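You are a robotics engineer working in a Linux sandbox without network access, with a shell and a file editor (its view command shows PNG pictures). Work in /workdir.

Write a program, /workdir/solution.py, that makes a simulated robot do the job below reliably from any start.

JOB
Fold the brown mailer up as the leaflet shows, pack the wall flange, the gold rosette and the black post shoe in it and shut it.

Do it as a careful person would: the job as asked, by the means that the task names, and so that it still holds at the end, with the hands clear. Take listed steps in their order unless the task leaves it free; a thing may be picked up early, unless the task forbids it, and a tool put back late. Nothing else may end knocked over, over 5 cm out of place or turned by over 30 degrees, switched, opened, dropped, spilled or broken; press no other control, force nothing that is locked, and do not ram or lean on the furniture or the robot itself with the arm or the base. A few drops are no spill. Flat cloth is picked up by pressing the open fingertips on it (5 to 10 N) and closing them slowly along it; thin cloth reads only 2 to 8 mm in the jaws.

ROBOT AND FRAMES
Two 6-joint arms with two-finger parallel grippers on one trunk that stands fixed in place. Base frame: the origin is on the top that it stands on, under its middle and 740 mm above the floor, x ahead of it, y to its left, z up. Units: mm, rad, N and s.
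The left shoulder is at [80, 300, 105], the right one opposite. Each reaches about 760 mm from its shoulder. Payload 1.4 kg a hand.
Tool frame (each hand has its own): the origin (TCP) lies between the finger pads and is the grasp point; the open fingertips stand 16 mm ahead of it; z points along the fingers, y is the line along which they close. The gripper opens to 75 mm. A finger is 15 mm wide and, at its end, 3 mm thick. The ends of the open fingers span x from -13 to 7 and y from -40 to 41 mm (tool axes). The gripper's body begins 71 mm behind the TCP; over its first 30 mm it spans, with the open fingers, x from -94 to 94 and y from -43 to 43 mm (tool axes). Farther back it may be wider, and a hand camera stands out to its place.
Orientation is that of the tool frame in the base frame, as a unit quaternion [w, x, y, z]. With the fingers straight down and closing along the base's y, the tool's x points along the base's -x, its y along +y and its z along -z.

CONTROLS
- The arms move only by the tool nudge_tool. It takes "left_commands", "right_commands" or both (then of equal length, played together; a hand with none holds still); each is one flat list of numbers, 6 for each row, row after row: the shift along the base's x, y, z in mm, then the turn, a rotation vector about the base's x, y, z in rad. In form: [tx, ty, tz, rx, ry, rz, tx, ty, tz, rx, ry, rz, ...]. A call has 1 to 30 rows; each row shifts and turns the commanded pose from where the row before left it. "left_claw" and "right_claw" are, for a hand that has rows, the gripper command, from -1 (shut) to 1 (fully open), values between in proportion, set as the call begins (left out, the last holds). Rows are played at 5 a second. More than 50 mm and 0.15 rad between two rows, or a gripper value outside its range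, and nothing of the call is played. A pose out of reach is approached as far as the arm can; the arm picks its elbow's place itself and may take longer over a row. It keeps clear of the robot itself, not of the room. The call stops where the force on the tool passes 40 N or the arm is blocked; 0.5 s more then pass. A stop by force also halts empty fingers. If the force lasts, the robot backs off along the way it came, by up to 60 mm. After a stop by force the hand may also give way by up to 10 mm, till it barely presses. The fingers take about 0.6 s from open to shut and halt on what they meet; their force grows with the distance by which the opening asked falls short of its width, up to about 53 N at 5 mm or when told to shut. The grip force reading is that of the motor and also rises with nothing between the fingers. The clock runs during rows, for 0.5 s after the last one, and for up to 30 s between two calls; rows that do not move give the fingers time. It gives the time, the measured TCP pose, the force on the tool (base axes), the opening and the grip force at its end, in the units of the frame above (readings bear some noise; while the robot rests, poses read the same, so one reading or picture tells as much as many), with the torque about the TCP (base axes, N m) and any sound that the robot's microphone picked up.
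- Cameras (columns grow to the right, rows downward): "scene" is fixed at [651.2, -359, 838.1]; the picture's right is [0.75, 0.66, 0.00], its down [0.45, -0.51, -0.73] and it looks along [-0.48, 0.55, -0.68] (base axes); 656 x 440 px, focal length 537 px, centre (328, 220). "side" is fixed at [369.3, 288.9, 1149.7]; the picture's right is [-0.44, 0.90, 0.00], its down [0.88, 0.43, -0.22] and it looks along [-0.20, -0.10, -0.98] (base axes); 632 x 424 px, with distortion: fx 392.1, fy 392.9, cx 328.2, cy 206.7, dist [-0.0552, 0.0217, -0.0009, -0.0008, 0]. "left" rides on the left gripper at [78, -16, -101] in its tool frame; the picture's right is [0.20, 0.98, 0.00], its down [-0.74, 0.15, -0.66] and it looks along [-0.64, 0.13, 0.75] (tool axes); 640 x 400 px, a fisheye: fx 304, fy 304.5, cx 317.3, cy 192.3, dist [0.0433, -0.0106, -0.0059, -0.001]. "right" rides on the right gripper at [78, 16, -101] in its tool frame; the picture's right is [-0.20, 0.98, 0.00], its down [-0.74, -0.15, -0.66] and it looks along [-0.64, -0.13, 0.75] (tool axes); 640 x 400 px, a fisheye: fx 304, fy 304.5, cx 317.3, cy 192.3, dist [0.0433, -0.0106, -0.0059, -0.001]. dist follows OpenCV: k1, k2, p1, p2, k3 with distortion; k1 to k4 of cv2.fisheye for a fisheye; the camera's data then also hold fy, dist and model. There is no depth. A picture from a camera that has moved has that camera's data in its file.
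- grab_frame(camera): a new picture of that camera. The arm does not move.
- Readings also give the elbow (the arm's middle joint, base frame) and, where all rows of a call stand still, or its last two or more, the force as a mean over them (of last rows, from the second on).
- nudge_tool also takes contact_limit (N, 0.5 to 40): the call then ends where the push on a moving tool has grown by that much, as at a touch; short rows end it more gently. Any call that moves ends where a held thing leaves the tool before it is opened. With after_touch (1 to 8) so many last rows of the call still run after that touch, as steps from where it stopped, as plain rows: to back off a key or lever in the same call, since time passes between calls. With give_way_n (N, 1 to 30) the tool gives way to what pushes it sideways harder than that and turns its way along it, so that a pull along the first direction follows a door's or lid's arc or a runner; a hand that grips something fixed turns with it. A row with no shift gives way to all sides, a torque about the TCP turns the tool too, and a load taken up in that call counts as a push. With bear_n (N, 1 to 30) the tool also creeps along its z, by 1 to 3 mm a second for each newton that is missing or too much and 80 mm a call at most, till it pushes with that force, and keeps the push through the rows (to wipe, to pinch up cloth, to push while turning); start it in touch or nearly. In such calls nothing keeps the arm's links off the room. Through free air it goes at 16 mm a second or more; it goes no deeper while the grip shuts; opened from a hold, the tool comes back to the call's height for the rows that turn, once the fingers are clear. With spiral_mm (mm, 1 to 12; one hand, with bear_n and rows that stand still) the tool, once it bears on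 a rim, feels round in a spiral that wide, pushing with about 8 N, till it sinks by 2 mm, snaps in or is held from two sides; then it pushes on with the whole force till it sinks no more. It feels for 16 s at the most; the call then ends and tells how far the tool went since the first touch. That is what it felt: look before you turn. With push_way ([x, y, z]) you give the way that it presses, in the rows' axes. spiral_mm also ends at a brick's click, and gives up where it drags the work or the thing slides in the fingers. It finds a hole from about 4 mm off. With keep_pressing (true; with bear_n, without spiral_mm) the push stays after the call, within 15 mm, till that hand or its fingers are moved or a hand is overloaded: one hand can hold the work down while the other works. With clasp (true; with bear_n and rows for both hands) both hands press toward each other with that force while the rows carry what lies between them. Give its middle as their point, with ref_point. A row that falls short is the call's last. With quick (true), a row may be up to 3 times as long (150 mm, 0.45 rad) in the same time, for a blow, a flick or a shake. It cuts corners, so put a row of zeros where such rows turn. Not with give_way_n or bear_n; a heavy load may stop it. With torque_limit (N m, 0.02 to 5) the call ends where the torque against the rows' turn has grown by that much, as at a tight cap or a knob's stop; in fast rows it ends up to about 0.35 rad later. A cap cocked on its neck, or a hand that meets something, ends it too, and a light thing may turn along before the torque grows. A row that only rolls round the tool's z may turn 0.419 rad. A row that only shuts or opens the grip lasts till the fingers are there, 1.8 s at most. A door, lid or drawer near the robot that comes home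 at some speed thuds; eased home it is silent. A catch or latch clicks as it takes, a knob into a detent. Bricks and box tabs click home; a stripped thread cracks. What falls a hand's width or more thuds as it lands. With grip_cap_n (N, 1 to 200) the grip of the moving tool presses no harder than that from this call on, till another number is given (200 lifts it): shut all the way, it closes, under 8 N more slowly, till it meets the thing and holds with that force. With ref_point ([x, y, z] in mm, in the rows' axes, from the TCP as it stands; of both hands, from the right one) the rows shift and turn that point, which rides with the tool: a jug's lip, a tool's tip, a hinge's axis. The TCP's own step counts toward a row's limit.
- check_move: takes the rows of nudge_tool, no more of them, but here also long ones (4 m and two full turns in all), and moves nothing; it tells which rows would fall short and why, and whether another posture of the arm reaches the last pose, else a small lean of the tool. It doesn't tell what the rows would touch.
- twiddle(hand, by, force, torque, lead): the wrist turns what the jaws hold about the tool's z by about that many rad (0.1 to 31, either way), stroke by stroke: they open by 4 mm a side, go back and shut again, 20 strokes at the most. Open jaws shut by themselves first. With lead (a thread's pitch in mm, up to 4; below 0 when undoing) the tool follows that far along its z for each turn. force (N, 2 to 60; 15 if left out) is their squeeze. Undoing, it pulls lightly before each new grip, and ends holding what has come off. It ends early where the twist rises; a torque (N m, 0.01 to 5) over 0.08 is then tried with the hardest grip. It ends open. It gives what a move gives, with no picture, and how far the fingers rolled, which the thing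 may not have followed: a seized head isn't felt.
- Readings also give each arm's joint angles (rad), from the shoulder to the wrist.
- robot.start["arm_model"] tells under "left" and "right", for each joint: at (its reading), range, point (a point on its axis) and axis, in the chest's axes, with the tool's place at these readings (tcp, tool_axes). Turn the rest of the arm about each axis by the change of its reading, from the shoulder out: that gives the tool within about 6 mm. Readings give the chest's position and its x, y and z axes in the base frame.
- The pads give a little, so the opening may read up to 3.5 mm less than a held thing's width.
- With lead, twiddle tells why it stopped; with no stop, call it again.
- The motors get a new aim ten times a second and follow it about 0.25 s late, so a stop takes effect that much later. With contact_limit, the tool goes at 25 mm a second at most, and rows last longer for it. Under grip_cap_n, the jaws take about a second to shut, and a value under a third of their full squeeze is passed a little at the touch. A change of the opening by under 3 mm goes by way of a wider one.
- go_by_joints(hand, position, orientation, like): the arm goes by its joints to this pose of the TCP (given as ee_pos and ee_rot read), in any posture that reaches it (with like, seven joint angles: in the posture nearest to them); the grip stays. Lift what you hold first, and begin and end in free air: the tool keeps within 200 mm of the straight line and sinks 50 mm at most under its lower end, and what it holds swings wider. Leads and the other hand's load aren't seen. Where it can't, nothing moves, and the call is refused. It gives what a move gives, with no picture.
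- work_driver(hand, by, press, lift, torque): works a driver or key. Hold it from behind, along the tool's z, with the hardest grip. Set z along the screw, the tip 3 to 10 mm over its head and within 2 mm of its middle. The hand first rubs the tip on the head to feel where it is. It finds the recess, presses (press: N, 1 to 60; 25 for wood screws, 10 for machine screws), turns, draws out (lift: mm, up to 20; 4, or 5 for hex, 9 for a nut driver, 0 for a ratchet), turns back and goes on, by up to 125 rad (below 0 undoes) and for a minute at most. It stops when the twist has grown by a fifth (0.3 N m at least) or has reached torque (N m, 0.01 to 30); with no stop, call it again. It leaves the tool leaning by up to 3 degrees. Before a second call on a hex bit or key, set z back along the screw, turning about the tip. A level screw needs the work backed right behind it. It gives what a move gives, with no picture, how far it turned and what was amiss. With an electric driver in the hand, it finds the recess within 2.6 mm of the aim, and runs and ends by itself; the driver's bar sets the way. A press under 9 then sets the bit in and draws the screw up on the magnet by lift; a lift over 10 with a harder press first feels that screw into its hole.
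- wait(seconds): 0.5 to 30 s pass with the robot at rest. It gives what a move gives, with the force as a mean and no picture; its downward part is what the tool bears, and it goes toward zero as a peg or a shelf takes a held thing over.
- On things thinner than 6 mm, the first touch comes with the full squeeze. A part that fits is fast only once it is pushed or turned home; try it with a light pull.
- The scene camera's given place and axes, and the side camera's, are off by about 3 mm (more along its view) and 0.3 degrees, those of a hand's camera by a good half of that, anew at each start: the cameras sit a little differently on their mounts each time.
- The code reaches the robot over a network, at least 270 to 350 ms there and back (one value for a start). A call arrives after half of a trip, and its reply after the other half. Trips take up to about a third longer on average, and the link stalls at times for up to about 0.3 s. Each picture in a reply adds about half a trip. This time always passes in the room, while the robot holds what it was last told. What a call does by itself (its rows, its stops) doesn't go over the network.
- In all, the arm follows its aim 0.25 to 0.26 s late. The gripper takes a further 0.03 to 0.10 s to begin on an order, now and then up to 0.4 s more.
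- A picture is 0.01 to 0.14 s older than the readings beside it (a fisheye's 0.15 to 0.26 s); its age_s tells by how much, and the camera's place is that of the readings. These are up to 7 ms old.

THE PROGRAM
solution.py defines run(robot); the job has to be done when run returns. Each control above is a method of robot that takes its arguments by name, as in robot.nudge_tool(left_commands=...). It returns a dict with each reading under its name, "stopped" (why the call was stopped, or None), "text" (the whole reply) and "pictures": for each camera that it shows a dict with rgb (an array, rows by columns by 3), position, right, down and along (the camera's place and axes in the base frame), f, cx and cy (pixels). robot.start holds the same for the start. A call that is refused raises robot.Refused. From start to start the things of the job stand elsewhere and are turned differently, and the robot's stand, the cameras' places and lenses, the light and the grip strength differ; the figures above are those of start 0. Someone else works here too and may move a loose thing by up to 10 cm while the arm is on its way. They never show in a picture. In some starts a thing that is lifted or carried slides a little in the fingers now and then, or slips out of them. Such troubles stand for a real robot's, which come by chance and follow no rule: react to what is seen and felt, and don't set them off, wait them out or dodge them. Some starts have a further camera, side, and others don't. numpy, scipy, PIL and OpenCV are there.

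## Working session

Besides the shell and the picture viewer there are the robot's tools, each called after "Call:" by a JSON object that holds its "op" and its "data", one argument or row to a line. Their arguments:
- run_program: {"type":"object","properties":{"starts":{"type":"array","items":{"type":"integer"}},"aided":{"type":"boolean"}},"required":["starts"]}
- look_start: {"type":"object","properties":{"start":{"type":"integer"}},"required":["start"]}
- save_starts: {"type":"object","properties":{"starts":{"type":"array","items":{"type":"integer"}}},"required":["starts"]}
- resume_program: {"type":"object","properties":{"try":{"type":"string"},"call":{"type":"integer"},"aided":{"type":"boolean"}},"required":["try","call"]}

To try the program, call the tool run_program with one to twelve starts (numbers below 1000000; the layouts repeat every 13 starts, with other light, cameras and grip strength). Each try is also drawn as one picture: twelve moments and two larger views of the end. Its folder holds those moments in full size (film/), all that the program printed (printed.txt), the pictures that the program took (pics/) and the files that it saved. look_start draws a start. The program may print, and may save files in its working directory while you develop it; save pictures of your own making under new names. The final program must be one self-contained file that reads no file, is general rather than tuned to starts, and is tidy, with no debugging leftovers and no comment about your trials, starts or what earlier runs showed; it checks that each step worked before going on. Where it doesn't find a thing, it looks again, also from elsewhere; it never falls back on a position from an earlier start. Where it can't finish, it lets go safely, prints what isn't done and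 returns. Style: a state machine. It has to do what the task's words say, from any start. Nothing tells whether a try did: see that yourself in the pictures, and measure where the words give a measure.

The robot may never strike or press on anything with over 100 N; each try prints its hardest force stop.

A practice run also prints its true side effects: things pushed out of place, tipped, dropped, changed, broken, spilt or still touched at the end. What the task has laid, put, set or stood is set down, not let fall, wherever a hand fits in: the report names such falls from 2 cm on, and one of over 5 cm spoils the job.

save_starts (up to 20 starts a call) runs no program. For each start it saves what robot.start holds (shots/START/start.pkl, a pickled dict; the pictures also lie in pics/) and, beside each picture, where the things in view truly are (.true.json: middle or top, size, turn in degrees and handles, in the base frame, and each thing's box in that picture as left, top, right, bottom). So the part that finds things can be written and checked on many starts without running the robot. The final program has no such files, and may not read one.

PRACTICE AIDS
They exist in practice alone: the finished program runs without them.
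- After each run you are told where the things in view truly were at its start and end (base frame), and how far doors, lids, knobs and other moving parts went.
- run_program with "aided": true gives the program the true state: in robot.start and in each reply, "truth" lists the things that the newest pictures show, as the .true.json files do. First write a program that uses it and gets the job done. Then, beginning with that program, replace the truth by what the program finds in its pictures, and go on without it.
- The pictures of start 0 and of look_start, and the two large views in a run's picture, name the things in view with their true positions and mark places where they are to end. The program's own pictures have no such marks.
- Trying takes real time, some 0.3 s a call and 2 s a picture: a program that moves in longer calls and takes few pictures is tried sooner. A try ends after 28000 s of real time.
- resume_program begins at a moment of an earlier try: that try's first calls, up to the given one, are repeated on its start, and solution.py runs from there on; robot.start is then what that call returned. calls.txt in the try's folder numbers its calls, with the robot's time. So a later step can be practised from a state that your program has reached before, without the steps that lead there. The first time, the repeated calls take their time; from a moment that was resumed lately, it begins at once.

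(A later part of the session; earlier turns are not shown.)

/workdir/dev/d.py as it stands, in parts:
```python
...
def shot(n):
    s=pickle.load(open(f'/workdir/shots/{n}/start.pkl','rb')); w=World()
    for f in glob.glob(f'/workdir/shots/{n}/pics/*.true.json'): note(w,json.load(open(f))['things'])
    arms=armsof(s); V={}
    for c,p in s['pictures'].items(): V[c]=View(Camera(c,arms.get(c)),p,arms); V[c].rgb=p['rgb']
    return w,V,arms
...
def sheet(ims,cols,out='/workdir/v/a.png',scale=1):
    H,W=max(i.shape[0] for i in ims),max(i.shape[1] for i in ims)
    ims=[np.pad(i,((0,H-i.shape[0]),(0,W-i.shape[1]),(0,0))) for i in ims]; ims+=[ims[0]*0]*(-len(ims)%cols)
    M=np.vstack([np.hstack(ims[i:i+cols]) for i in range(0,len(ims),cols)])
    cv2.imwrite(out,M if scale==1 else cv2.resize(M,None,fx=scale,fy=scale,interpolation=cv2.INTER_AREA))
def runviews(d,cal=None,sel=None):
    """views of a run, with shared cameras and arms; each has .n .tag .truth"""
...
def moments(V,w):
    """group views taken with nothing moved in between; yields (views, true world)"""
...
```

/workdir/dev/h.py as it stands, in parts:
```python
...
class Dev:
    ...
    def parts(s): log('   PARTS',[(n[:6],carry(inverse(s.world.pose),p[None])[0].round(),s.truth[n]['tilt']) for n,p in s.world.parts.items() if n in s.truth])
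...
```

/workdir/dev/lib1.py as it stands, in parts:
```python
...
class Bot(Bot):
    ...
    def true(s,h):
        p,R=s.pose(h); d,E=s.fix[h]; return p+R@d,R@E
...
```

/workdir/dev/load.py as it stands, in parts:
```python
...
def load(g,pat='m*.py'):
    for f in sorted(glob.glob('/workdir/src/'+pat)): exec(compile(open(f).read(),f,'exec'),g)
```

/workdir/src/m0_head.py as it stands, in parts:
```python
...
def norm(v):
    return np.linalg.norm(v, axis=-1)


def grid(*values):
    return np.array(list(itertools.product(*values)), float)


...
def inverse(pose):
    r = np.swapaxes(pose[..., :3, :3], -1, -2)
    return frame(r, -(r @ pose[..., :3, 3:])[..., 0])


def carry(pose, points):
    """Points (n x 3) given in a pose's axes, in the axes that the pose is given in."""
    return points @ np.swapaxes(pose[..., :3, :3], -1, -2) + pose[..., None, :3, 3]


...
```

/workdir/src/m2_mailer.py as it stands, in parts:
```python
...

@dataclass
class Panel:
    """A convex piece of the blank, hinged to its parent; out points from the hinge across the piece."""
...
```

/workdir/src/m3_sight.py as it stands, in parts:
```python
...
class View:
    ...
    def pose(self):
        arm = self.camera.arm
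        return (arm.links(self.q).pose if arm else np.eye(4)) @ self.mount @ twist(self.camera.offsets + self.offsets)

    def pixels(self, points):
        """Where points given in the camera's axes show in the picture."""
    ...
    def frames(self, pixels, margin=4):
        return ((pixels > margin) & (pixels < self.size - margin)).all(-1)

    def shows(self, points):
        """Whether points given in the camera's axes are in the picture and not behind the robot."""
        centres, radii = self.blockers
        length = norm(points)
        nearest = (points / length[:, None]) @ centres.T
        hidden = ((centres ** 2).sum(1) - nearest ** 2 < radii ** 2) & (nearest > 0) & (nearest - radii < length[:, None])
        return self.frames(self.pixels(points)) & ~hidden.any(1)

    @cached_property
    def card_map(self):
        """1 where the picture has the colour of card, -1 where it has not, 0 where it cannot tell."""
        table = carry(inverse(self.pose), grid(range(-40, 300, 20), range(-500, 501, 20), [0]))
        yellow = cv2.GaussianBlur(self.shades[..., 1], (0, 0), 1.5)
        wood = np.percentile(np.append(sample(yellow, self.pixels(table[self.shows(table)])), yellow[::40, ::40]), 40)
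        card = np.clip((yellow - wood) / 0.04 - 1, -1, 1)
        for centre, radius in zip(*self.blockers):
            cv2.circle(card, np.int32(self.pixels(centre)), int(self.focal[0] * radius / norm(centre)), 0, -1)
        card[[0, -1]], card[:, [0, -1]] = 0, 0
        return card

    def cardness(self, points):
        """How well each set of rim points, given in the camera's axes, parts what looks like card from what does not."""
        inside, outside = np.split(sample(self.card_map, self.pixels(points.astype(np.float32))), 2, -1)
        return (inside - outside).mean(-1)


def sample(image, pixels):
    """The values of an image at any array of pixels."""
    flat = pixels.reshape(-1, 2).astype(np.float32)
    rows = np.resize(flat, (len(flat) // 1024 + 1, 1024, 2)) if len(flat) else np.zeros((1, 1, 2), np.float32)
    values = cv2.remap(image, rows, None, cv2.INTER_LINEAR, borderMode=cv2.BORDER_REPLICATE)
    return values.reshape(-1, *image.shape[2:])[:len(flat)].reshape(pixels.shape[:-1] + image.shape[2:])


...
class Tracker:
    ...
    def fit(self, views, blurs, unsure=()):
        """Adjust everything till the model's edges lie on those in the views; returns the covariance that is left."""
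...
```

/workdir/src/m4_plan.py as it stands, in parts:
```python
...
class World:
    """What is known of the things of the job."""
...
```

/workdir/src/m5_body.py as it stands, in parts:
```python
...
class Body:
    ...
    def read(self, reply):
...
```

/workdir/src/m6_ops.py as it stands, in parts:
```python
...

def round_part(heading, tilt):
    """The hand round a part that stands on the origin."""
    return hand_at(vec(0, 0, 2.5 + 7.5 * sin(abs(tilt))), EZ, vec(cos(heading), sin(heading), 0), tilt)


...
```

```bash
cd /workdir; cat dev/h.py dev/h2.py dev/load.py dev/t11.py dev/seq.py dev/d.py dev/u8.py dev/u9.py; cat lg.sh last.sh
```

```text
"""dev harness: truth-based looks, logging"""
import sys,os,pickle,glob,time,traceback
sys.path.insert(0,'/workdir/dev')
from load import load
load(globals())
np.set_printoptions(precision=1,suppress=True,linewidth=200)
LOG=open('log.txt','w')
def log(*a): print(*a,file=LOG,flush=True)
NAMES={'front wall':'front','back wall':'back','lid':'lid','tuck flap':'tuck'}
for w,s in (('left',-1),('right',1)):
    for a,b in (('front ear','front ear'),('back ear','back ear'),('outer wall','outer'),('wall top','top'),('inner wall','inner'),('lid wing','wing')): NAMES[w+' '+a]=(b,s)
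def short(n): return n if isinstance(n,str) else ('R' if n[1]>0 else 'L')+{'front ear':'Fe','back ear':'Be','outer':'o','top':'t','inner':'i','wing':'w'}[n[0]]
def fmt(a,seen=None): return ' '.join(f"{short(n)}={v:.0f}{'' if seen is None or n in seen else '?'}" for n,v in a.items() if abs(v)>1)
class Spy:
    def __init__(s,r): s.r=r; s.n=0; s.start=dict(r.start); s.Refused=r.Refused; s.shots=[]; s.tag=''; s.last=r.start
    def __getattr__(s,n):
        def f(**k):
            r=getattr(s.r,n)(**k); s.n+=1; s.text=r['text']
            if 'left_ee_pos' in r: s.last=r
            if n=='nudge_tool':
                ex={a:str(b)[:200] for a,b in r.items() if b and('out of reach' in a or a=='stopped' or 'sound' in a or 'heard' in a)}
                c=s.job.body.clicks; s.job.body.read(r); s.job.body.clicks=c; log(s.n,*[s.job.tips(h) for h in HANDS if h+'_commands' in k],ex or '')
            if n=='grab_frame':
                c=k['camera']; p=r['pictures'][c]
                pickle.dump(dict(cam=c,tag=s.tag,pic=p,truth=r.get('truth'),read={a:b for a,b in s.last.items() if a not in('pictures','truth','text')}),open(f'p{s.n:03d}.pkl','wb'))
                cv2.imwrite(f's{s.n:03d}_{c}_{s.tag}.png',p['rgb'][:,:,::-1])
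            return r
        return f
class Dev:
    def __init__(s,robot):
        s.robot=Spy(robot); s.robot.job=s; s.world=World(); s.truth={}; s.busy={}
        s.start=int(os.getcwd().split('start')[-1].split('_')[0]); resumed='arm_model' not in robot.start
        if 'left_ee_pos' not in s.robot.start: s.robot.start=s.robot.wait(seconds=.5)
        s.body=Body(s.robot,s.world); s.planner=s.body.planner
        for h,x in pickle.load(open(f'/workdir/dev/cal{s.start}.pkl','rb')).items(): s.body.arms[h].offsets=x
        s.note(robot.start.get('truth') or []); s.world.free_x=(-190,700)
        for f in glob.glob(f'/workdir/shots/{s.start}/pics/*.true.json'):
            import json
            for t in json.load(open(f))['things']:
                if t['name']=='leaflet' and t['centre'][0]>0: s.world.free_x=(-400,436)
                if t['name'] in PARTS and t['name'] not in s.world.parts: s.world.parts[t['name']]=vec(*t['centre'][:2],15)
                if t['name']=='gold rosette': s.world.board=on_table([*t['centre'][:2],t['yaw']])
    def tips(s,h):
        a=s.body.arms[h]; B=np.eye(4) if s.world.place is None else s.world.pose; P=inverse(B)@a.pose; t=carry(P,np.array([[0,a.opening/2,0],[0,-a.opening/2,0]]))
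        f=lambda v,d=0:','.join(f'{x:.{d}f}' for x in v)
        return f"{h[0].upper()} ({f(t[0,:2])},{t[0,2]:.1f})({f(t[1,:2])},{t[1,2]:.1f}) up({f(-P[:3,2],2)}) F({f(B[:3,:3].T@a.force)}) w{a.opening:.1f} g{s.body.reply.get(h+'_grip_force',0):.0f}"
    def note(s,T):
        seen=set()
        for t in T:
            s.truth[t['name']]=t; n=NAMES.get(t['name'].replace('brown mailer ',''))
            if n: s.world.angles[n]=t['now']; seen.add(n)
            if n and kind(n)=='back ear' and s.truth.get('brown mailer',{}).get('tilt',0)<2 and 'back' not in seen and s.world.place is not None:
                a=n[1]*-1*np.array(t['axis'])@s.world.pose[:3,:3]; s.world.angles['back']=np.degrees(np.arctan2(a[2],a[1])); seen.add('back')
            if n in('tuck',('wing',1),('wing',-1)) and 'lid' not in seen and s.world.place is not None and n!='tuck':
                a=n[1]*-1*np.array(t['axis'])@s.world.pose[:3,:3]; s.world.angles['lid']=np.degrees(np.arctan2(a[2],a[1]))%360-s.world.angles['back']; seen.add('lid')
            if t['name'] in PARTS: s.world.parts[t['name']]=vec(*t['centre'][:2],t['foot_top_z'][0])
            if t['name']=='brown mailer': s.world.place=vec(*t['centre'][:2],t['yaw']); seen.add('base')
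        return seen
    def look(s,tag='',cams=('side','scene'),keep=False):
        s.robot.tag=tag; seen=set(); old=(None if s.world.place is None else s.world.place.copy(),dict(s.world.angles))
        for c in cams: seen|=s.note(s.robot.grab_frame(camera=c)['truth'])
        A={n:v for n,v in s.world.angles.items() if not(is_locked(s.world.angles,1) and is_locked(s.world.angles,-1)) or kind(n) in('front','back','lid','tuck','wing')}
        log('   STATE',s.robot.n,tag,s.world.place,'tilt',s.truth['brown mailer']['tilt'],'' if 'base' in seen else 'OLD',fmt(A,seen))
        if keep: s.world.place=old[0]; s.world.angles.update(old[1])
    def peek(s,h): s.look('p',s.peeks or (h,),keep=True)
    peeks=None
    def confirm(s,h): s.look('c',(h,))
    def choose(s,roles,tag=''):
        t=time.time(); sc,ch=s.planner.rate(roles,s.world.place[None])
        if ch[0] is None: raise Setback(('no way',tag,[max(w.merit for w in r) for r in roles]))
        log('   WAY',tag,sc.round(1),desc(ch[0]),f'{time.time()-t:.1f}s')
        return ch[0]
    def parts(s): log('   PARTS',[(n[:6],carry(inverse(s.world.pose),p[None])[0].round(),s.truth[n]['tilt']) for n,p in s.world.parts.items() if n in s.truth])
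    def err(s,h,pose):
        e=s.body.arms[h].pose; log('   err',h,s.world.pose[:3,:3].T@(e[:3,3]-pose[:3,3]),s.world.pose[:3,:3].T@np.degrees(rotvec(e[:3,:3]@pose[:3,:3].T)))
def guarded(f):
    def run(robot):
        j=Dev(robot)
        try: f(j)
        except Exception as e:
            log('STOP',repr(e),[(os.path.basename(x.filename),x.lineno) for x in traceback.extract_tb(e.__traceback__)]); j.look('stop')
    return run

def desc(ch): return ' | '.join(f'{w.hand} m{w.merit:.0f} '+' '.join(short(v) if k=='name' else f'{k}={v:.0f}' for k,v in w.how.items() if k=='name' or np.isscalar(v) and k not in('opening','approach','thickness','span','part'))+f' {w.poses[1][:3,3].round()}' for w in ch)
def arrange(j,make):
    w,p=j.world,j.planner
    for n in range(5):
        t=time.time(); v,st,ch,legs=p.choose(make(w),n<3)
        if st is None: raise Setback('no way')
        if not legs: break
        log('   MOVE',st.name,'to',legs[-1][1][-1],round(v,1),f'{time.time()-t:.0f}s')
        for way,path in legs:
            log('   leg',way.hand,way.how.get('name'),len(path),path[0],path[-1]); attempt(j,lambda j,way:slide(j,way,path),way); j.look('moved',(way.hand,'side'))
            d=w.place-path[-1]
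            if norm(vec(d[0],d[1],2*wrap(d[2])))>25: break
    for h in HANDS:
        if h!=ch[-1].hand: j.body.park(h)
    log('   WAY',st.name,round(v,1),desc(ch),f'{time.time()-t:.0f}s'); return st,ch
def attempt(j,f,*a):
    j.busy={}
    try: f(j,*a)
    except Setback as e:
        log('   SETBACK',e,j.robot.text[:170] if 'reach' in str(e) else ''); w=list(j.busy.values())[-1]; j.planner.shunned.append((w.hand,j.world.pose@w.poses[-1])); j.bad=getattr(j,'bad',0)+1
        if j.bad>4: raise GiveUp('setbacks')
        for h in list(j.busy)[::-1]:
            j.body.grip({h:max(30,j.body.arms[h].opening+10)}); j.body.play({h:[j.body.arms[h].aim+j.body.aim_for(h,backed(j.body.arms[h].pose,45))-j.body.arms[h].q]})
def advance(j,make,until=None,n=30):
    names=[]
    for k in range(n):
        S=make(j.world)
        if not S or S[0].name==until: break
        names.append(str(sorted(x.name for x in S))+str(len(S)))
        if names[-5:].count(names[-1])>4 or abs(j.truth["brown mailer"]["tilt"])>8: raise GiveUp("no progress")
        st,ch=arrange(j,make); attempt(j,st.run,*ch); j.look('f',[x.hand for x in ch]+['side','scene'])
def goto(j,target):
    w,p=j.world,j.planner; target=vec(*target)
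    for k in range(2):
        d=w.place-target; d[2]=wrap(d[2])
        if np.abs(d*(1,1,2)).max()<10: return
        F=Floor(p,sliding_holds(w)); D=F.grid-target; D[...,2]=wrap(D[...,2]); D=norm(D*(1,.6,2)); c=np.unravel_index((D+.05*F.effort).argmin(),F.effort.shape)
        if D[c]>25: raise GiveUp(('no path',F.grid[c]))
        legs=F.legs(c) or [(j.choose([sliding_holds(w)])[0],w.place[None].copy())]
        legs[-1]=(legs[-1][0],np.vstack([legs[-1][1],target]))
        for way,path in legs:
            log('   leg',way.hand,way.how.get('name'),len(path),path[0],path[-1]); attempt(j,lambda j,way:slide(j,way,path),way); j.look('moved',(way.hand,'side'))
def do(j,step):
    ch=j.choose(step.roles,step.name)
    for h in HANDS:
        if h not in [c.hand for c in ch]: j.body.park(h)
    attempt(j,step.run,*ch); j.look('f',[x.hand for x in ch]+['side','scene'])

def tray(w):
    w.angles.update({'front':87,'back':84}); w.angles.update({(p,s):90 for p in ('outer','top','inner','front ear','back ear') for s in (1,-1)})
"""dev harness for the whole program: logging and saving of pictures"""
import sys,traceback
sys.path.insert(0,'/workdir/dev')
from d import *
LOG=open('log.txt','w'); T0=time.time()
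def log(*a): print(*a,file=LOG,flush=True)
class Spy:
    def __init__(s,r): s.r=r; s.n=0; s.start=dict(r.start); s.Refused=r.Refused; s.tag=''; s.last=r.start; s.spent={}; s.true=World(); note(s.true,r.start.get('truth') or [])
    def __getattr__(s,n):
        def f(**k):
            t=time.time(); r=getattr(s.r,n)(**k); s.n+=1; s.text=r['text']; s.spent[n]=s.spent.get(n,0)+vec(1,time.time()-t)
            if 'left_ee_pos' in r: s.last=r
            if n=='grab_frame':
                c=k['camera']; p=r['pictures'][c]; note(s.true,r.get('truth') or [])
                pickle.dump(dict(cam=c,tag=s.tag,pic=p,truth=r.get('truth'),read={a:b for a,b in s.last.items() if a not in('pictures','truth','text')}),open(f'p{s.n:03d}.pkl','wb'))
            return r
        return f
import glob
def source(pat='m*.py'): return ''.join(open(f).read() for f in sorted(glob.glob('/workdir/src/'+pat)))
def load(g,pat='m*.py'):
    for f in sorted(glob.glob('/workdir/src/'+pat)): exec(compile(open(f).read(),f,'exec'),g)
from h import *
import json
LAY={}
for s in range(13):
    for f in glob.glob(f'/workdir/shots/{s}/pics/*.true.json'):
        for t in json.load(open(f))['things']:
            if t['name']=='brown mailer': LAY.setdefault(s,{})['p']=vec(*t['centre'][:2],t['yaw'])
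            if t['name'] in PARTS: LAY.setdefault(s,{}).setdefault('parts',{})[t['name']]=vec(*t['centre'][:2],15)
            if t['name']=='gold rosette': LAY.setdefault(s,{})['b']=on_table([*t['centre'][:2],t['yaw']])
def mk(s=None):
    w=World(); w.free_x=(-400,436) if s in(7,8,11,12,None) else (-190,700); w.board=None if s is None else LAY[s]['b']; w.parts={} if s is None else dict(LAY[s]['parts']); return w,Planner({h:Arm(h) for h in HANDS},w)
if __name__=='__main__':
    w,p=mk(); P=np.array([LAY[s]['p'] for s in range(13)])
    for n in ('front',('back ear',1),('back ear',-1),('inner',1),('inner',-1)):
        t=time.time(); a=p.rate(prise_ways(w,n),P); b=p.rate(crease_ways(w,n,88),P)
        print(n,round(time.time()-t,1)); print('  prise ',a[0].round(),[c and c[0].hand[0]+str(c[0].how['roll']) for c in a[1]]); print('  crease',b[0].round(),[c and c[0].hand[0] for c in b[1]])
        print('  room  ',w.standing_room(P,w.having({n:60})).round())
from t11 import *
STOP=os.environ.get('STOP','fold in a front ear')
def apply(w,st,ch):
    a=w.angles; h=ch[0].how; f=st.run
    if f is prise: a[h['name']]=0.45*(a[h['name']]*2+h['roll'])
    elif f is raise_back_wall: a['back']=46
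    elif f is roll_in: s=h['s']; a.update({'back':90,('outer',s):90,('top',s):90,('inner',s):90})
    else: a[h['name']]=set_after(h['last'])
    return f"{f.__name__[:2]}{short(h['name']) if 'name' in h else ''}:{ch[0].hand[0]}"
def sim(lay,dp=(0,0,0),make=None):
    w,p=mk(lay); w.place=LAY[lay]['p']+dp; out=[]
    for k in range(30):
        S=folding_steps(w)
        if not S: break
        if S[0].name==STOP: break
        v,st,ch,legs=p.choose(S)
        if legs: P=legs[-1][1][-1]; out.append(f'-{len(legs)}>({P[0]:.0f},{P[1]:.0f},{wrap(P[2]):.0f})'); w.place=P.copy()
        if st is None: out.append('STUCK '+S[0].name); break
        sc=p.rate(st.roles,w.place[None])[0][0]; out.append(apply(w,st,ch)+f'{sc:.0f}')
    return out,w,p
if __name__=='__main__':
    for lay in map(int,sys.argv[1:]):
        t=time.time(); o=sim(lay)[0]; print(lay,LAY[lay]['p'],' '.join(o),f'{time.time()-t:.0f}s',flush=True)
"""offline data helpers"""
import sys,os,pickle,glob,time,json
sys.path.insert(0,'/workdir/dev')
from load import load
load(globals())
np.set_printoptions(precision=1,suppress=True,linewidth=200)
NAMES={'front wall':'front','back wall':'back','lid':'lid','tuck flap':'tuck'}
for w,s in (('left',-1),('right',1)):
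    for a,b in (('front ear','front ear'),('back ear','back ear'),('outer wall','outer'),('wall top','top'),('inner wall','inner'),('lid wing','wing')): NAMES[w+' '+a]=(b,s)
def short(n): return n if isinstance(n,str) else ('R' if n[1]>0 else 'L')+{'front ear':'Fe','back ear':'Be','outer':'o','top':'t','inner':'i','wing':'w'}[n[0]]
def fmt(a,seen=None): return ' '.join(f"{short(n)}={v:.0f}{'' if seen is None or n in seen else '?'}" for n,v in a.items() if abs(v)>1)
def note(w,T):
    seen=set()
    for t in T:
        n=NAMES.get(t['name'].replace('brown mailer ',''))
        if n: w.angles[n]=t['now']; seen.add(n)
        if t['name'] in PARTS: w.parts[t['name']]=vec(*t['centre'][:2],t['foot_top_z'][0])
        if t['name']=='brown mailer': w.place=vec(*t['centre'][:2],t['yaw']); seen.add('base')
        if t['name']=='order board': w.board=on_table([*t['centre'][:2],t['yaw']])
    return seen
def armsof(read,cal=None):
    arms={h:Arm(h) for h in HANDS}
    for hand,arm in arms.items():
        w,x,y,z=read[hand+"_ee_rot"]; tcp=frame(Rotation.from_quat([x,y,z,w]).as_matrix(),read[hand+"_ee_pos"])
        arm.q=arm.aim=backward(hand,tcp@TCP_TO_TIPS)[0]; arm.opening=read[hand+"_gripper_width"]
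        if cal: arm.offsets=cal[hand].copy()
    return arms
def shot(n):
    s=pickle.load(open(f'/workdir/shots/{n}/start.pkl','rb')); w=World()
    for f in glob.glob(f'/workdir/shots/{n}/pics/*.true.json'): note(w,json.load(open(f))['things'])
    arms=armsof(s); V={}
    for c,p in s['pictures'].items(): V[c]=View(Camera(c,arms.get(c)),p,arms); V[c].rgb=p['rgb']
    return w,V,arms
def draw(v,place,angles,sc=2,slack=1,spheres=False,label=''):
    im=cv2.resize(v.rgb[:,:,::-1],None,fx=sc,fy=sc,interpolation=cv2.INTER_CUBIC)
    e=Edges(v,place,angles); s=e.support(slack)/e.weights
    for p,t,sd,x in zip(e.pixels,e.tangents,e.side,s):
        c=((0,255,0) if sd else (255,255,0)) if x>.2 else ((0,0,255) if sd else (255,0,255))
        a,b=((p+.5+k*t)*sc-.5 for k in(-1,1)); cv2.line(im,tuple((a*16).astype(int)),tuple((b*16).astype(int)),c,1,cv2.LINE_AA,4)
    if spheres:
        for c,r in zip(*v.blockers): cv2.circle(im,tuple((v.pixels(c)*sc).astype(int)),int(r/norm(c)*v.focal[0]*sc),(255,128,0),1)
    cv2.putText(im,label,(5,20),0,.6,(255,255,255),2)
    return im
def sheet(ims,cols,out='/workdir/v/a.png',scale=1):
    H,W=max(i.shape[0] for i in ims),max(i.shape[1] for i in ims)
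    ims=[np.pad(i,((0,H-i.shape[0]),(0,W-i.shape[1]),(0,0))) for i in ims]; ims+=[ims[0]*0]*(-len(ims)%cols)
    M=np.vstack([np.hstack(ims[i:i+cols]) for i in range(0,len(ims),cols)])
    cv2.imwrite(out,M if scale==1 else cv2.resize(M,None,fx=scale,fy=scale,interpolation=cv2.INTER_AREA))
def runviews(d,cal=None,sel=None):
    """views of a run, with shared cameras and arms; each has .n .tag .truth"""
    arms={h:Arm(h) for h in HANDS}; cams={}; V=[]
    if cal:
        for h in HANDS: arms[h].offsets=cal[h].copy()
    for f in sorted(glob.glob(d+'/p[0-9]*.pkl'),key=lambda f:int(os.path.basename(f)[1:-4])):
        n=int(os.path.basename(f)[1:-4])
        if sel and not sel(n): continue
        p=pickle.load(open(f,'rb'))
        for h,a in armsof(p['read']).items(): arms[h].q=a.q; arms[h].opening=a.opening
        c=cams.setdefault(p['cam'],Camera(p['cam'],arms.get(p['cam'])))
        if cal and 'cam'+p['cam'] in cal: c.offsets=cal['cam'+p['cam']].copy()
        v=View(c,p['pic'],arms); v.rgb=p['pic']['rgb']; v.n=n; v.tag=p['tag']; v.truth=p['truth']; V.append(v)
    return V,arms,cams
def moments(V,w):
    """group views taken with nothing moved in between; yields (views, true world)"""
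    G=[]
    for v in V:
        if G and v.n==G[-1][-1].n+1: G[-1].append(v)
        else: G.append([v])
    for g in G:
        seen=set()
        for v in g: seen|=note(w,v.truth)
        yield g,replace(w,place=w.place.copy(),angles=dict(w.angles),parts=dict(w.parts)),seen
from d import *
G=grid(range(40,300,16),range(-330,331,16),range(0,360,6))
for n in (12,):
    d=f'/workdir/runs/075_start{n}'
    V,arms,cams=runviews(d); w=World(); true=shot(n)[0].place; T=Tracker(w,list(cams.values()))
    t=time.time(); print(n,T.update(V[:2],{},G),w.place-true,np.array(T.rating))
    first=set()
    for v in V[2:]:
        if v.tag=='parts': continue
        if v.camera.name not in first: T.align_wrist(v); first.add(v.camera.name)
        ok=T.update([v],{}); print('  ',ok,np.array(T.rating[0]),end='')
    print('\n  ',w.place-true,time.time()-t)
    for h in HANDS: print(' ',h,np.degrees(arms[h].offsets[:6]),arms[h].offsets[6:],cams[h].offsets)
w0=World(); last=None
for r in ['045','050','063','065','073']:
    V,arms2,cams2=runviews(glob.glob(f'/workdir/runs/{r}_*')[0],{h:arms[h].offsets for h in HANDS})
    if r>'063': w0.angles.update({(p,s):90 for p in ('outer','top','inner','front ear','back ear') for s in (1,-1)},front=87,back=84)
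    for g,t,seen in moments(V,w0):
        for v in g: v.camera=cams[v.camera.name]
        g=[v for v in g if v.camera.arm]
        if not g or g[0].tag=='p': continue
        if g[0].tag!='c' or r!=last: w.place=t.place+np.random.normal(0,1,3)*(4,4,1.5); w.angles.update(t.angles); T.loosen({'place':(6,6,3),**dict.fromkeys(HINGES,2)})
        else: T.loosen({'place':(1,1,.3)})
        last=r
        T.loosen({v.camera.arm:Arm.drift for v in g})
        ok=T.update(g,{}); print(r,g[0].n,''.join(v.camera.name[0] for v in g),g[0].tag,ok,np.array(T.rating[0]).round(),w.place-t.place-(0,0,360*round((w.place-t.place)[2]/360)),fmt({n:w.angles[n]-t.angles[n] for n in HINGES if abs(w.angles[n]-t.angles[n])>3}))
for h in HANDS: print(' ',h,np.degrees(arms[h].offsets[:6]),arms[h].offsets[6:],cams[h].offsets)
from d import *
R={n:[] for n in PARTS}
def ring(v,name,at,d):
    p=PARTS[name]; u=np.c_[cos(np.arange(0,360,22.5)),sin(np.arange(0,360,22.5)),np.zeros(16)]; far=u@(v.pose[:3,3]-at)<0
    P=[carry(inverse(v.pose),at+(p.width/2+k)*u+10*far[:,None]*EZ) for k in(-d,d)]; ok=v.shows(P[0])&v.shows(P[1])
    a,b=(sample(v.shades,v.pixels(x)) for x in P); return (a-b)[ok],a[ok]
for n in list(range(26)):
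    w,V,arms=shot(n)
    for c in('scene','side'):
        for name,at in w.parts.items():
            d,a=ring(V[c],name,at,7)
            if len(d)>12: R[name].append(np.median(d,0))
for name in R: print(name,len(R[name]),np.percentile(R[name],(5,25,50,75,95),0).T.round(2).tolist())
G=grid(range(40,300,16),range(-330,331,16),range(0,360,6)); ims=[]
def calib(n):
    V,arms,cams=runviews(f'/workdir/runs/075_start{n}'); w=World(); T=Tracker(w,list(cams.values())); T.update(V[:2],{},G); first=set()
    for v in V[2:]:
        if v.tag=='parts': continue
        if v.camera.name not in first: T.align_wrist(v); first.add(v.camera.name)
        T.update([v],{})
    g=(w.place-shot(n)[0].place)[:2]
    for a in arms.values(): a.offsets[6:8]-=g
    cal={h:a.offsets for h,a in arms.items()}; cal.update({'cam'+c:k.offsets for c,k in cams.items()}); pickle.dump(cal,open(f'caln{n}.pkl','wb'))
    return V,cal
def rep(v,parts,tag):
    for name,at in parts.items():
        d,a=ring(v,name,at,5)
        if len(d)>8:
            print(tag,name[:6],len(d),np.percentile(d,(15,50,85),0).T.round(2).tolist(),np.median(a,0))
            u=v.pixels(carry(inverse(v.pose),at[None]+8*EZ))[0]; ims.append(cv2.resize(cv2.getRectSubPix(v.rgb[:,:,::-1].copy(),(100,100),tuple(u)),None,fx=2,fy=2,interpolation=cv2.INTER_CUBIC))
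for n in (0,3,8,12):
    V,cal=calib(n); rep(V[-1],shot(n)[0].parts,n)
V,_,_=runviews(glob.glob('/workdir/runs/065_*')[0],cal); w=World()
for g,t,seen in moments(V,w):
    if g[0].n in(35,53): rep(g[0],{k:p for k,p in t.parts.items() if p[2]<9},g[0].n)
sheet(ims,8)
W=${W:-170} /workdir/last.sh | sed -E 's/ [A-Za-z]+=[-0-9]+\?//g; s/ up\(([^)]*)\)/ u(\1)/; s/0\.([0-9][0-9])/.\1/g'; date
#!/bin/bash
# usage: last.sh [cols scale glob]
d=$(ls -d /workdir/runs/* | tail -1); echo $d
sed -E "s, R\[[^]]*\] F\[[^]]*\] w75 $,," $d/log.txt > /tmp/l.txt; cut -c1-${W:-260} /tmp/l.txt | sed -e 's/the force on the tool changed by as much.*/touch/' | grep -E "${G:-.}"
[ -n "$1" ] && python3 /workdir/mont.py /workdir/v/a.png $1 $2 $d/s${3:-??_*}.png
```

```bash
cd /workdir/dev; cat > v1.py <<'E'
from d import *
ims=[]
for n in (0,3,8,12):
    cal=pickle.load(open(f'caln{n}.pkl','rb'))
    V,arms,cams=runviews(f'/workdir/runs/075_start{n}',cal); w=shot(n)[0]
    print(n,[(v.n,v.camera.name,v.tag) for v in V][-3:])
    for v in (V[0],V[1],V[-1]):
        c=w.parts['gold rosette']; P=carry(inverse(v.pose),c[None]); u=v.pixels(P)[0]; s=int(330*v.focal[0]/norm(P[0]))
        ims.append(cv2.resize(cv2.getRectSubPix(v.rgb[:,:,::-1].copy(),(s,s*3//4),tuple(u)),(400,300),interpolation=cv2.INTER_CUBIC))
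sheet(ims,3)
E
python3 v1.py; python3 - <<'E'
import json,glob
for f in glob.glob('/workdir/shots/0/pics/*.true.json'):
    print(f,[t['name'] for t in json.load(open(f))['things'] if 'mailer' not in t['name']])
E
```

```text
0 [(33, 'right', ''), (37, 'left', 'parts'), (40, 'left', 'parts')]
3 [(35, 'right', ''), (39, 'left', 'parts'), (42, 'left', 'parts')]
8 [(38, 'right', ''), (42, 'right', 'parts'), (47, 'right', 'parts')]
12 [(37, 'right', ''), (41, 'right', 'parts'), (44, 'right', 'parts')]
/workdir/shots/0/pics/000_side.true.json ['wall flange', 'gold rosette', 'black post shoe', 'order board']
/workdir/shots/0/pics/000_scene.true.json ['wall flange', 'gold rosette', 'black post shoe', 'order board']
/workdir/shots/0/pics/000_right.true.json ['wall flange', 'gold rosette', 'black post shoe', 'order board']
/workdir/shots/0/pics/000_left.true.json ['wall flange', 'gold rosette', 'black post shoe', 'order board']
```

View /workdir/v/a.png

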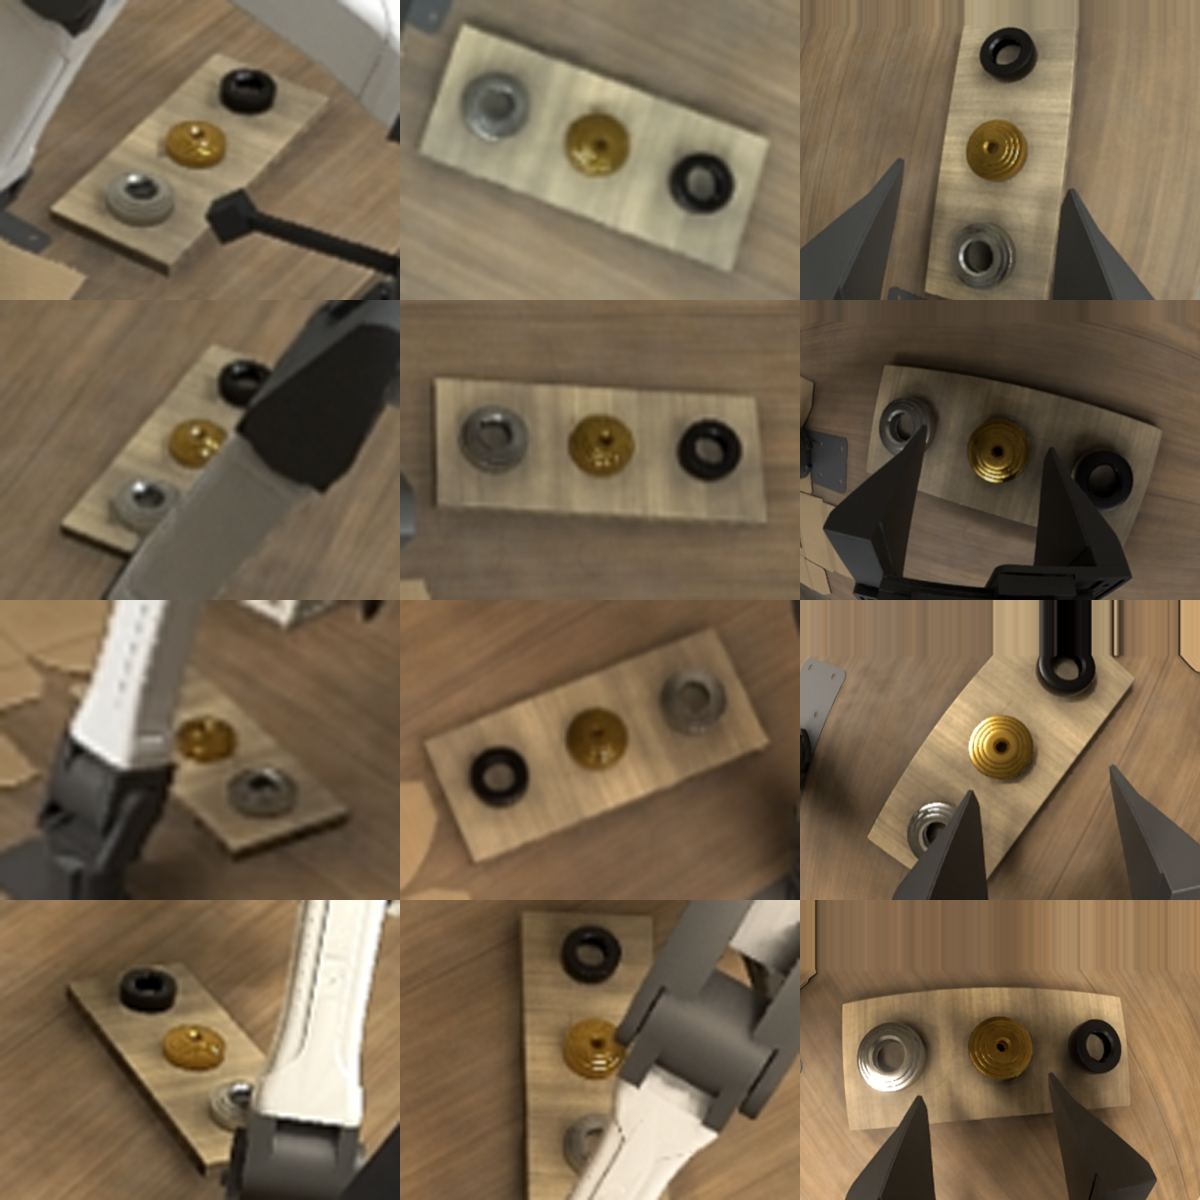

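```bash
cd /workdir; python3 - <<'E'
import re
s=open('src/m6_ops.py').read()
a=s.index('@dataclass\nclass Part:'); b=s.index('def round_part')
s=s[:a]+s[b:]
open('src/m6_ops.py','w').write(s)
E
cat >> src/m2_mailer.py <<'E'


# --------------------------------------------------------------------------------------- parts

@dataclass
class Part:
    """A round fitting: its outer wall is as high as rim, and it has a bore."""
    width: float
    height: float
    rim: float
    bore: float
    berth: tuple        # where it goes in the mailer


FLANGE, ROSETTE, SHOE = "wall flange", "gold rosette", "black post shoe"
PARTS = {FLANGE: Part(54, 17, 10, 25, (43, 21)), ROSETTE: Part(50, 17, 9, 8, (-44, 22)), SHOE: Part(48, 16, 14, 24, (0, -15))}
BOARD = vec(110, 260, 15)       # the board that they lie on, in a row
E
cat > src/m3b_parts.py <<'E'


RING = np.stack([cos(np.arange(0, 360, 15)), sin(np.arange(0, 360, 15)), np.zeros(24)], 1)


def likeness(view, name, spots, slack):
    """For each spot, how much of a part's outline the view would show there, and what speaks for the part being there."""
    part, seen = PARTS[name], inverse(view.pose)
    eye = view.pose[:3, 3] - spots
    gap = np.maximum(slack, 1.5 * norm(eye) / view.focal[0])[:, None, None]
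    outline = spots[:, None] + part.width / 2 * RING + (eye @ RING.T < part.width / 2)[..., None] * part.rim * EZ
    bore = spots[:, None] + part.bore / 2 * RING + part.height * EZ

    def across(points):
        inside, outside = (sample(view.shades, view.pixels(carry(seen, points + side * gap * RING).astype(np.float32))) for side in (-1, 1))
        return np.moveaxis(inside - outside, -1, 0)

    light, yellow, warm = across(outline)
    gold, black = np.tanh((yellow + warm) / 0.7), np.tanh(-light / 0.8)
    if name == FLANGE:
        hole = np.abs(across(bore)[0])
        speaks = 0.65 * np.tanh((np.abs(light) - 1.5 * warm) / 0.25) + 0.35 * np.tanh(hole / 0.3)
        speaks -= 3 * np.maximum(black.mean(1, keepdims=True) - 0.7, 0)
    else:
        speaks = gold if name == ROSETTE else black - np.maximum(gold, 0)
    pixels = view.pixels(carry(seen, outline).astype(np.float32))
    shown = view.frames(pixels) & (sample(view.blocked, pixels) == 0)
    return shown.mean(1), (speaks * shown).mean(1)


def find_part(views, name, spots):
    """The best fit of a part near any of these spots, and how good it is (from 0 to 1)."""
    def rate(spots, slack):
        shown, speaks = np.sum([np.concatenate([likeness(view, name, batch, slack) for batch in np.array_split(spots, len(spots) // 3000 + 1)], 1)
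                                for view in views], 0)
        return speaks / np.maximum(shown + 0.1, 0.8)

    scores, found = rate(spots, 5), []
    for _ in range(3):
        spot = spots[scores.argmax()]
        scores[norm(spots - spot) < 14] = -1
        for step, slack in ((2, 3), (0.7, 2)):
            near = spot + step * grid(range(-3, 4), range(-3, 4), [0])
            fits = rate(near, slack)
            spot = near[fits.argmax()]
        found.append((spot, fits.max()))
    return max(found, key=lambda fit: fit[1])
E
python3 - <<'E'
s=open('/workdir/src/m3_sight.py').read()
s=s.replace('''    @cached_property
    def card_map(self):''','''    @cached_property
    def blocked(self):
        """1 where the picture shows the robot."""
        mask = np.zeros(self.shades.shape[:2], np.float32)
        for centre, radius in zip(*self.blockers):
            cv2.circle(mask, np.int32(self.pixels(centre)), int(self.focal[0] * radius / norm(centre)), 1, -1)
        return mask

    @cached_property
    def card_map(self):''')
s=s.replace('''        card = np.clip((yellow - wood) / 0.04 - 1, -1, 1)
        for centre, radius in zip(*self.blockers):
            cv2.circle(card, np.int32(self.pixels(centre)), int(self.focal[0] * radius / norm(centre)), 0, -1)
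''','''        card = np.clip((yellow - wood) / 0.04 - 1, -1, 1) * (1 - self.blocked)
''')
open('/workdir/src/m3_sight.py','w').write(s)
E
cd dev; cat > v2.py <<'E'
from d import *
def rep(V,parts,tag,wide=None):
    out=[]
    for name,at in parts.items():
        if wide is not None: S=wide
        else: S=vec(*at[:2],0)+grid(range(-122,123,6),range(-123,123,6),(0,15) if at[2]>9 else (3,))
        t=time.time(); p,s=find_part(V,name,S); far=S[norm((S-at)[:,:2])>25]; p2,s2=find_part(V,name,far)
        sh=sum(likeness(v,name,at[None],2)[0][0] for v in V)
        out.append(f"{name[:4]} sh{sh:.1f} {s:.2f} {(p-at).round(0).astype(int).tolist()} alt {s2:.2f}")
    print(tag,' | '.join(out),f'{time.time()-t:.1f}s',flush=True)
if __name__=='__main__':
  for n in (0,3,8,12):
    cal=pickle.load(open(f'caln{n}.pkl','rb'))
    V,arms,cams=runviews(f'/workdir/runs/075_start{n}',cal); w=shot(n)[0]
    for v in V[-2:]: rep([v],w.parts,n)
  V,_,_=runviews(glob.glob('/workdir/runs/065_*')[0],cal); w=World()
  for g,t,seen in moments(V,w):
    g=[v for v in g if v.camera.arm]
    P={k:p for k,p in t.parts.items() if g and likeness(g[0],k,p[None],2)[0][0]>.4 and p[2]<17 and any(x['name']==k for x in g[0].truth)}
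    if P: rep(g[:1],P,(g[0].n,g[0].tag,[round(p[2]) for p in P.values()]))
E
python3 v2.py
```

```text
0 wall sh0.4 0.45 [-11, 9, 0] alt 0.45 | gold sh1.0 0.86 [-1, -2, 0] alt 0.17 | blac sh1.0 0.67 [0, 9, -15] alt 0.16 0.1s
0 wall sh1.0 0.81 [-1, -1, 0] alt 0.51 | gold sh1.0 0.83 [-8, 1, -15] alt 0.20 | blac sh0.8 0.73 [-8, 6, -15] alt 0.22 0.1s
3 wall sh0.5 0.62 [-3, 2, 0] alt 0.46 | gold sh1.0 0.86 [1, 2, 0] alt 0.15 | blac sh1.0 0.61 [0, 2, 0] alt 0.22 0.1s
3 wall sh0.8 0.72 [0, -12, -15] alt 0.61 | gold sh1.0 0.82 [1, 0, 0] alt 0.15 | blac sh0.7 0.74 [1, 8, -15] alt 0.33 0.2s
8 wall sh1.0 0.78 [6, -2, 0] alt 0.55 | gold sh1.0 0.88 [7, 2, 0] alt 0.16 | blac sh1.0 0.70 [8, 11, -15] alt 0.24 0.1s
8 wall sh0.5 0.57 [5, 11, 0] alt 0.41 | gold sh1.0 0.75 [1, 2, 0] alt 0.16 | blac sh0.6 0.57 [-2, 5, 0] alt 0.18 0.1s
12 wall sh0.6 0.65 [3, -1, 0] alt 0.42 | gold sh1.0 0.78 [1, 1, 0] alt 0.19 | blac sh1.0 0.78 [7, -4, -15] alt 0.24 0.1s
12 wall sh1.0 0.79 [-1, 2, 0] alt 0.49 | gold sh1.0 0.86 [0, 1, 0] alt 0.15 | blac sh1.0 0.70 [11, -4, -15] alt 0.20 0.1s
(4, 'c', [15, 15, 15]) wall sh1.0 0.75 [0, 1, 0] alt 0.68 | gold sh1.0 0.72 [4, 0, 0] alt 0.52 | blac sh1.0 0.46 [7, -1, 0] alt 0.36 0.1s
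(11, 'c', [15]) blac sh0.4 0.28 [26, -63, -15] alt 0.28 0.1s
(16, 'p', [3]) wall sh1.0 0.30 [-62, -110, 0] alt 0.30 0.1s
(18, 'f', [3, 15]) wall sh0.5 0.52 [3, -22, 0] alt 0.52 | blac sh0.5 0.25 [-2, 7, 0] alt 0.25 0.1s
(22, 'c', [15, 15]) gold sh1.0 0.83 [-1, -2, 0] alt 0.38 | blac sh1.0 0.70 [0, -3, 0] alt 0.46 0.1s
(28, 'c', [3]) wall sh1.0 0.64 [-3, 1, 0] alt 0.64 0.1s
(33, 'p', [3, 3]) wall sh0.9 0.23 [-103, 40, 0] alt 0.23 | gold sh1.0 0.06 [-59, -14, 0] alt 0.06 0.1s
(35, 'f', [3, 3]) wall sh1.0 0.64 [0, -19, 0] alt 0.64 | gold sh0.8 0.85 [1, -1, 0] alt 0.23 0.1s
(40, 'c', [15]) blac sh1.0 0.66 [-1, 0, 0] alt 0.21 0.1s
(46, 'c', [3, 3]) wall sh1.0 0.73 [118, 26, 0] alt 0.73 | gold sh1.0 0.87 [1, 0, 0] alt 0.22 0.1s
(51, 'p', [3, 3, 3]) wall sh0.6 0.43 [83, 67, 0] alt 0.43 | gold sh0.5 0.15 [67, -80, 0] alt 0.15 | blac sh1.0 0.16 [-128, -113, 0] alt 0.16 0.1s
(53, 'f', [3, 3, 3]) wall sh1.0 0.68 [-30, 43, 0] alt 0.68 | gold sh1.0 0.87 [3, 0, 0] alt 0.24 | blac sh1.0 0.44 [-2, 0, 0] alt 0.13 0.1s
```

```bash
cd /workdir/dev; cat > v3.py <<'E'
from d import *
cal=pickle.load(open(f'caln12.pkl','rb')); ims=[]
V,_,_=runviews(glob.glob('/workdir/runs/065_*')[0],cal); w=World()
for g,t,seen in moments(V,w):
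    if g[0].n in (4,11,18,33,35,46,51,53):
        v=g[0]; im=v.rgb[:,:,::-1].copy(); im[v.blocked>0,0]+=25
        for k,p in t.parts.items():
            for u in v.pixels(carry(inverse(v.pose),p+PARTS[k].width/2*RING+PARTS[k].rim*EZ)): cv2.circle(im,tuple(u.round().astype(int)),1,(0,255,0),-1)
        cv2.putText(im,str(v.n),(5,20),0,.6,(255,255,255),2); ims.append(im)
sheet(ims,2)
E
python3 v3.py
```

```text
(no output)
```

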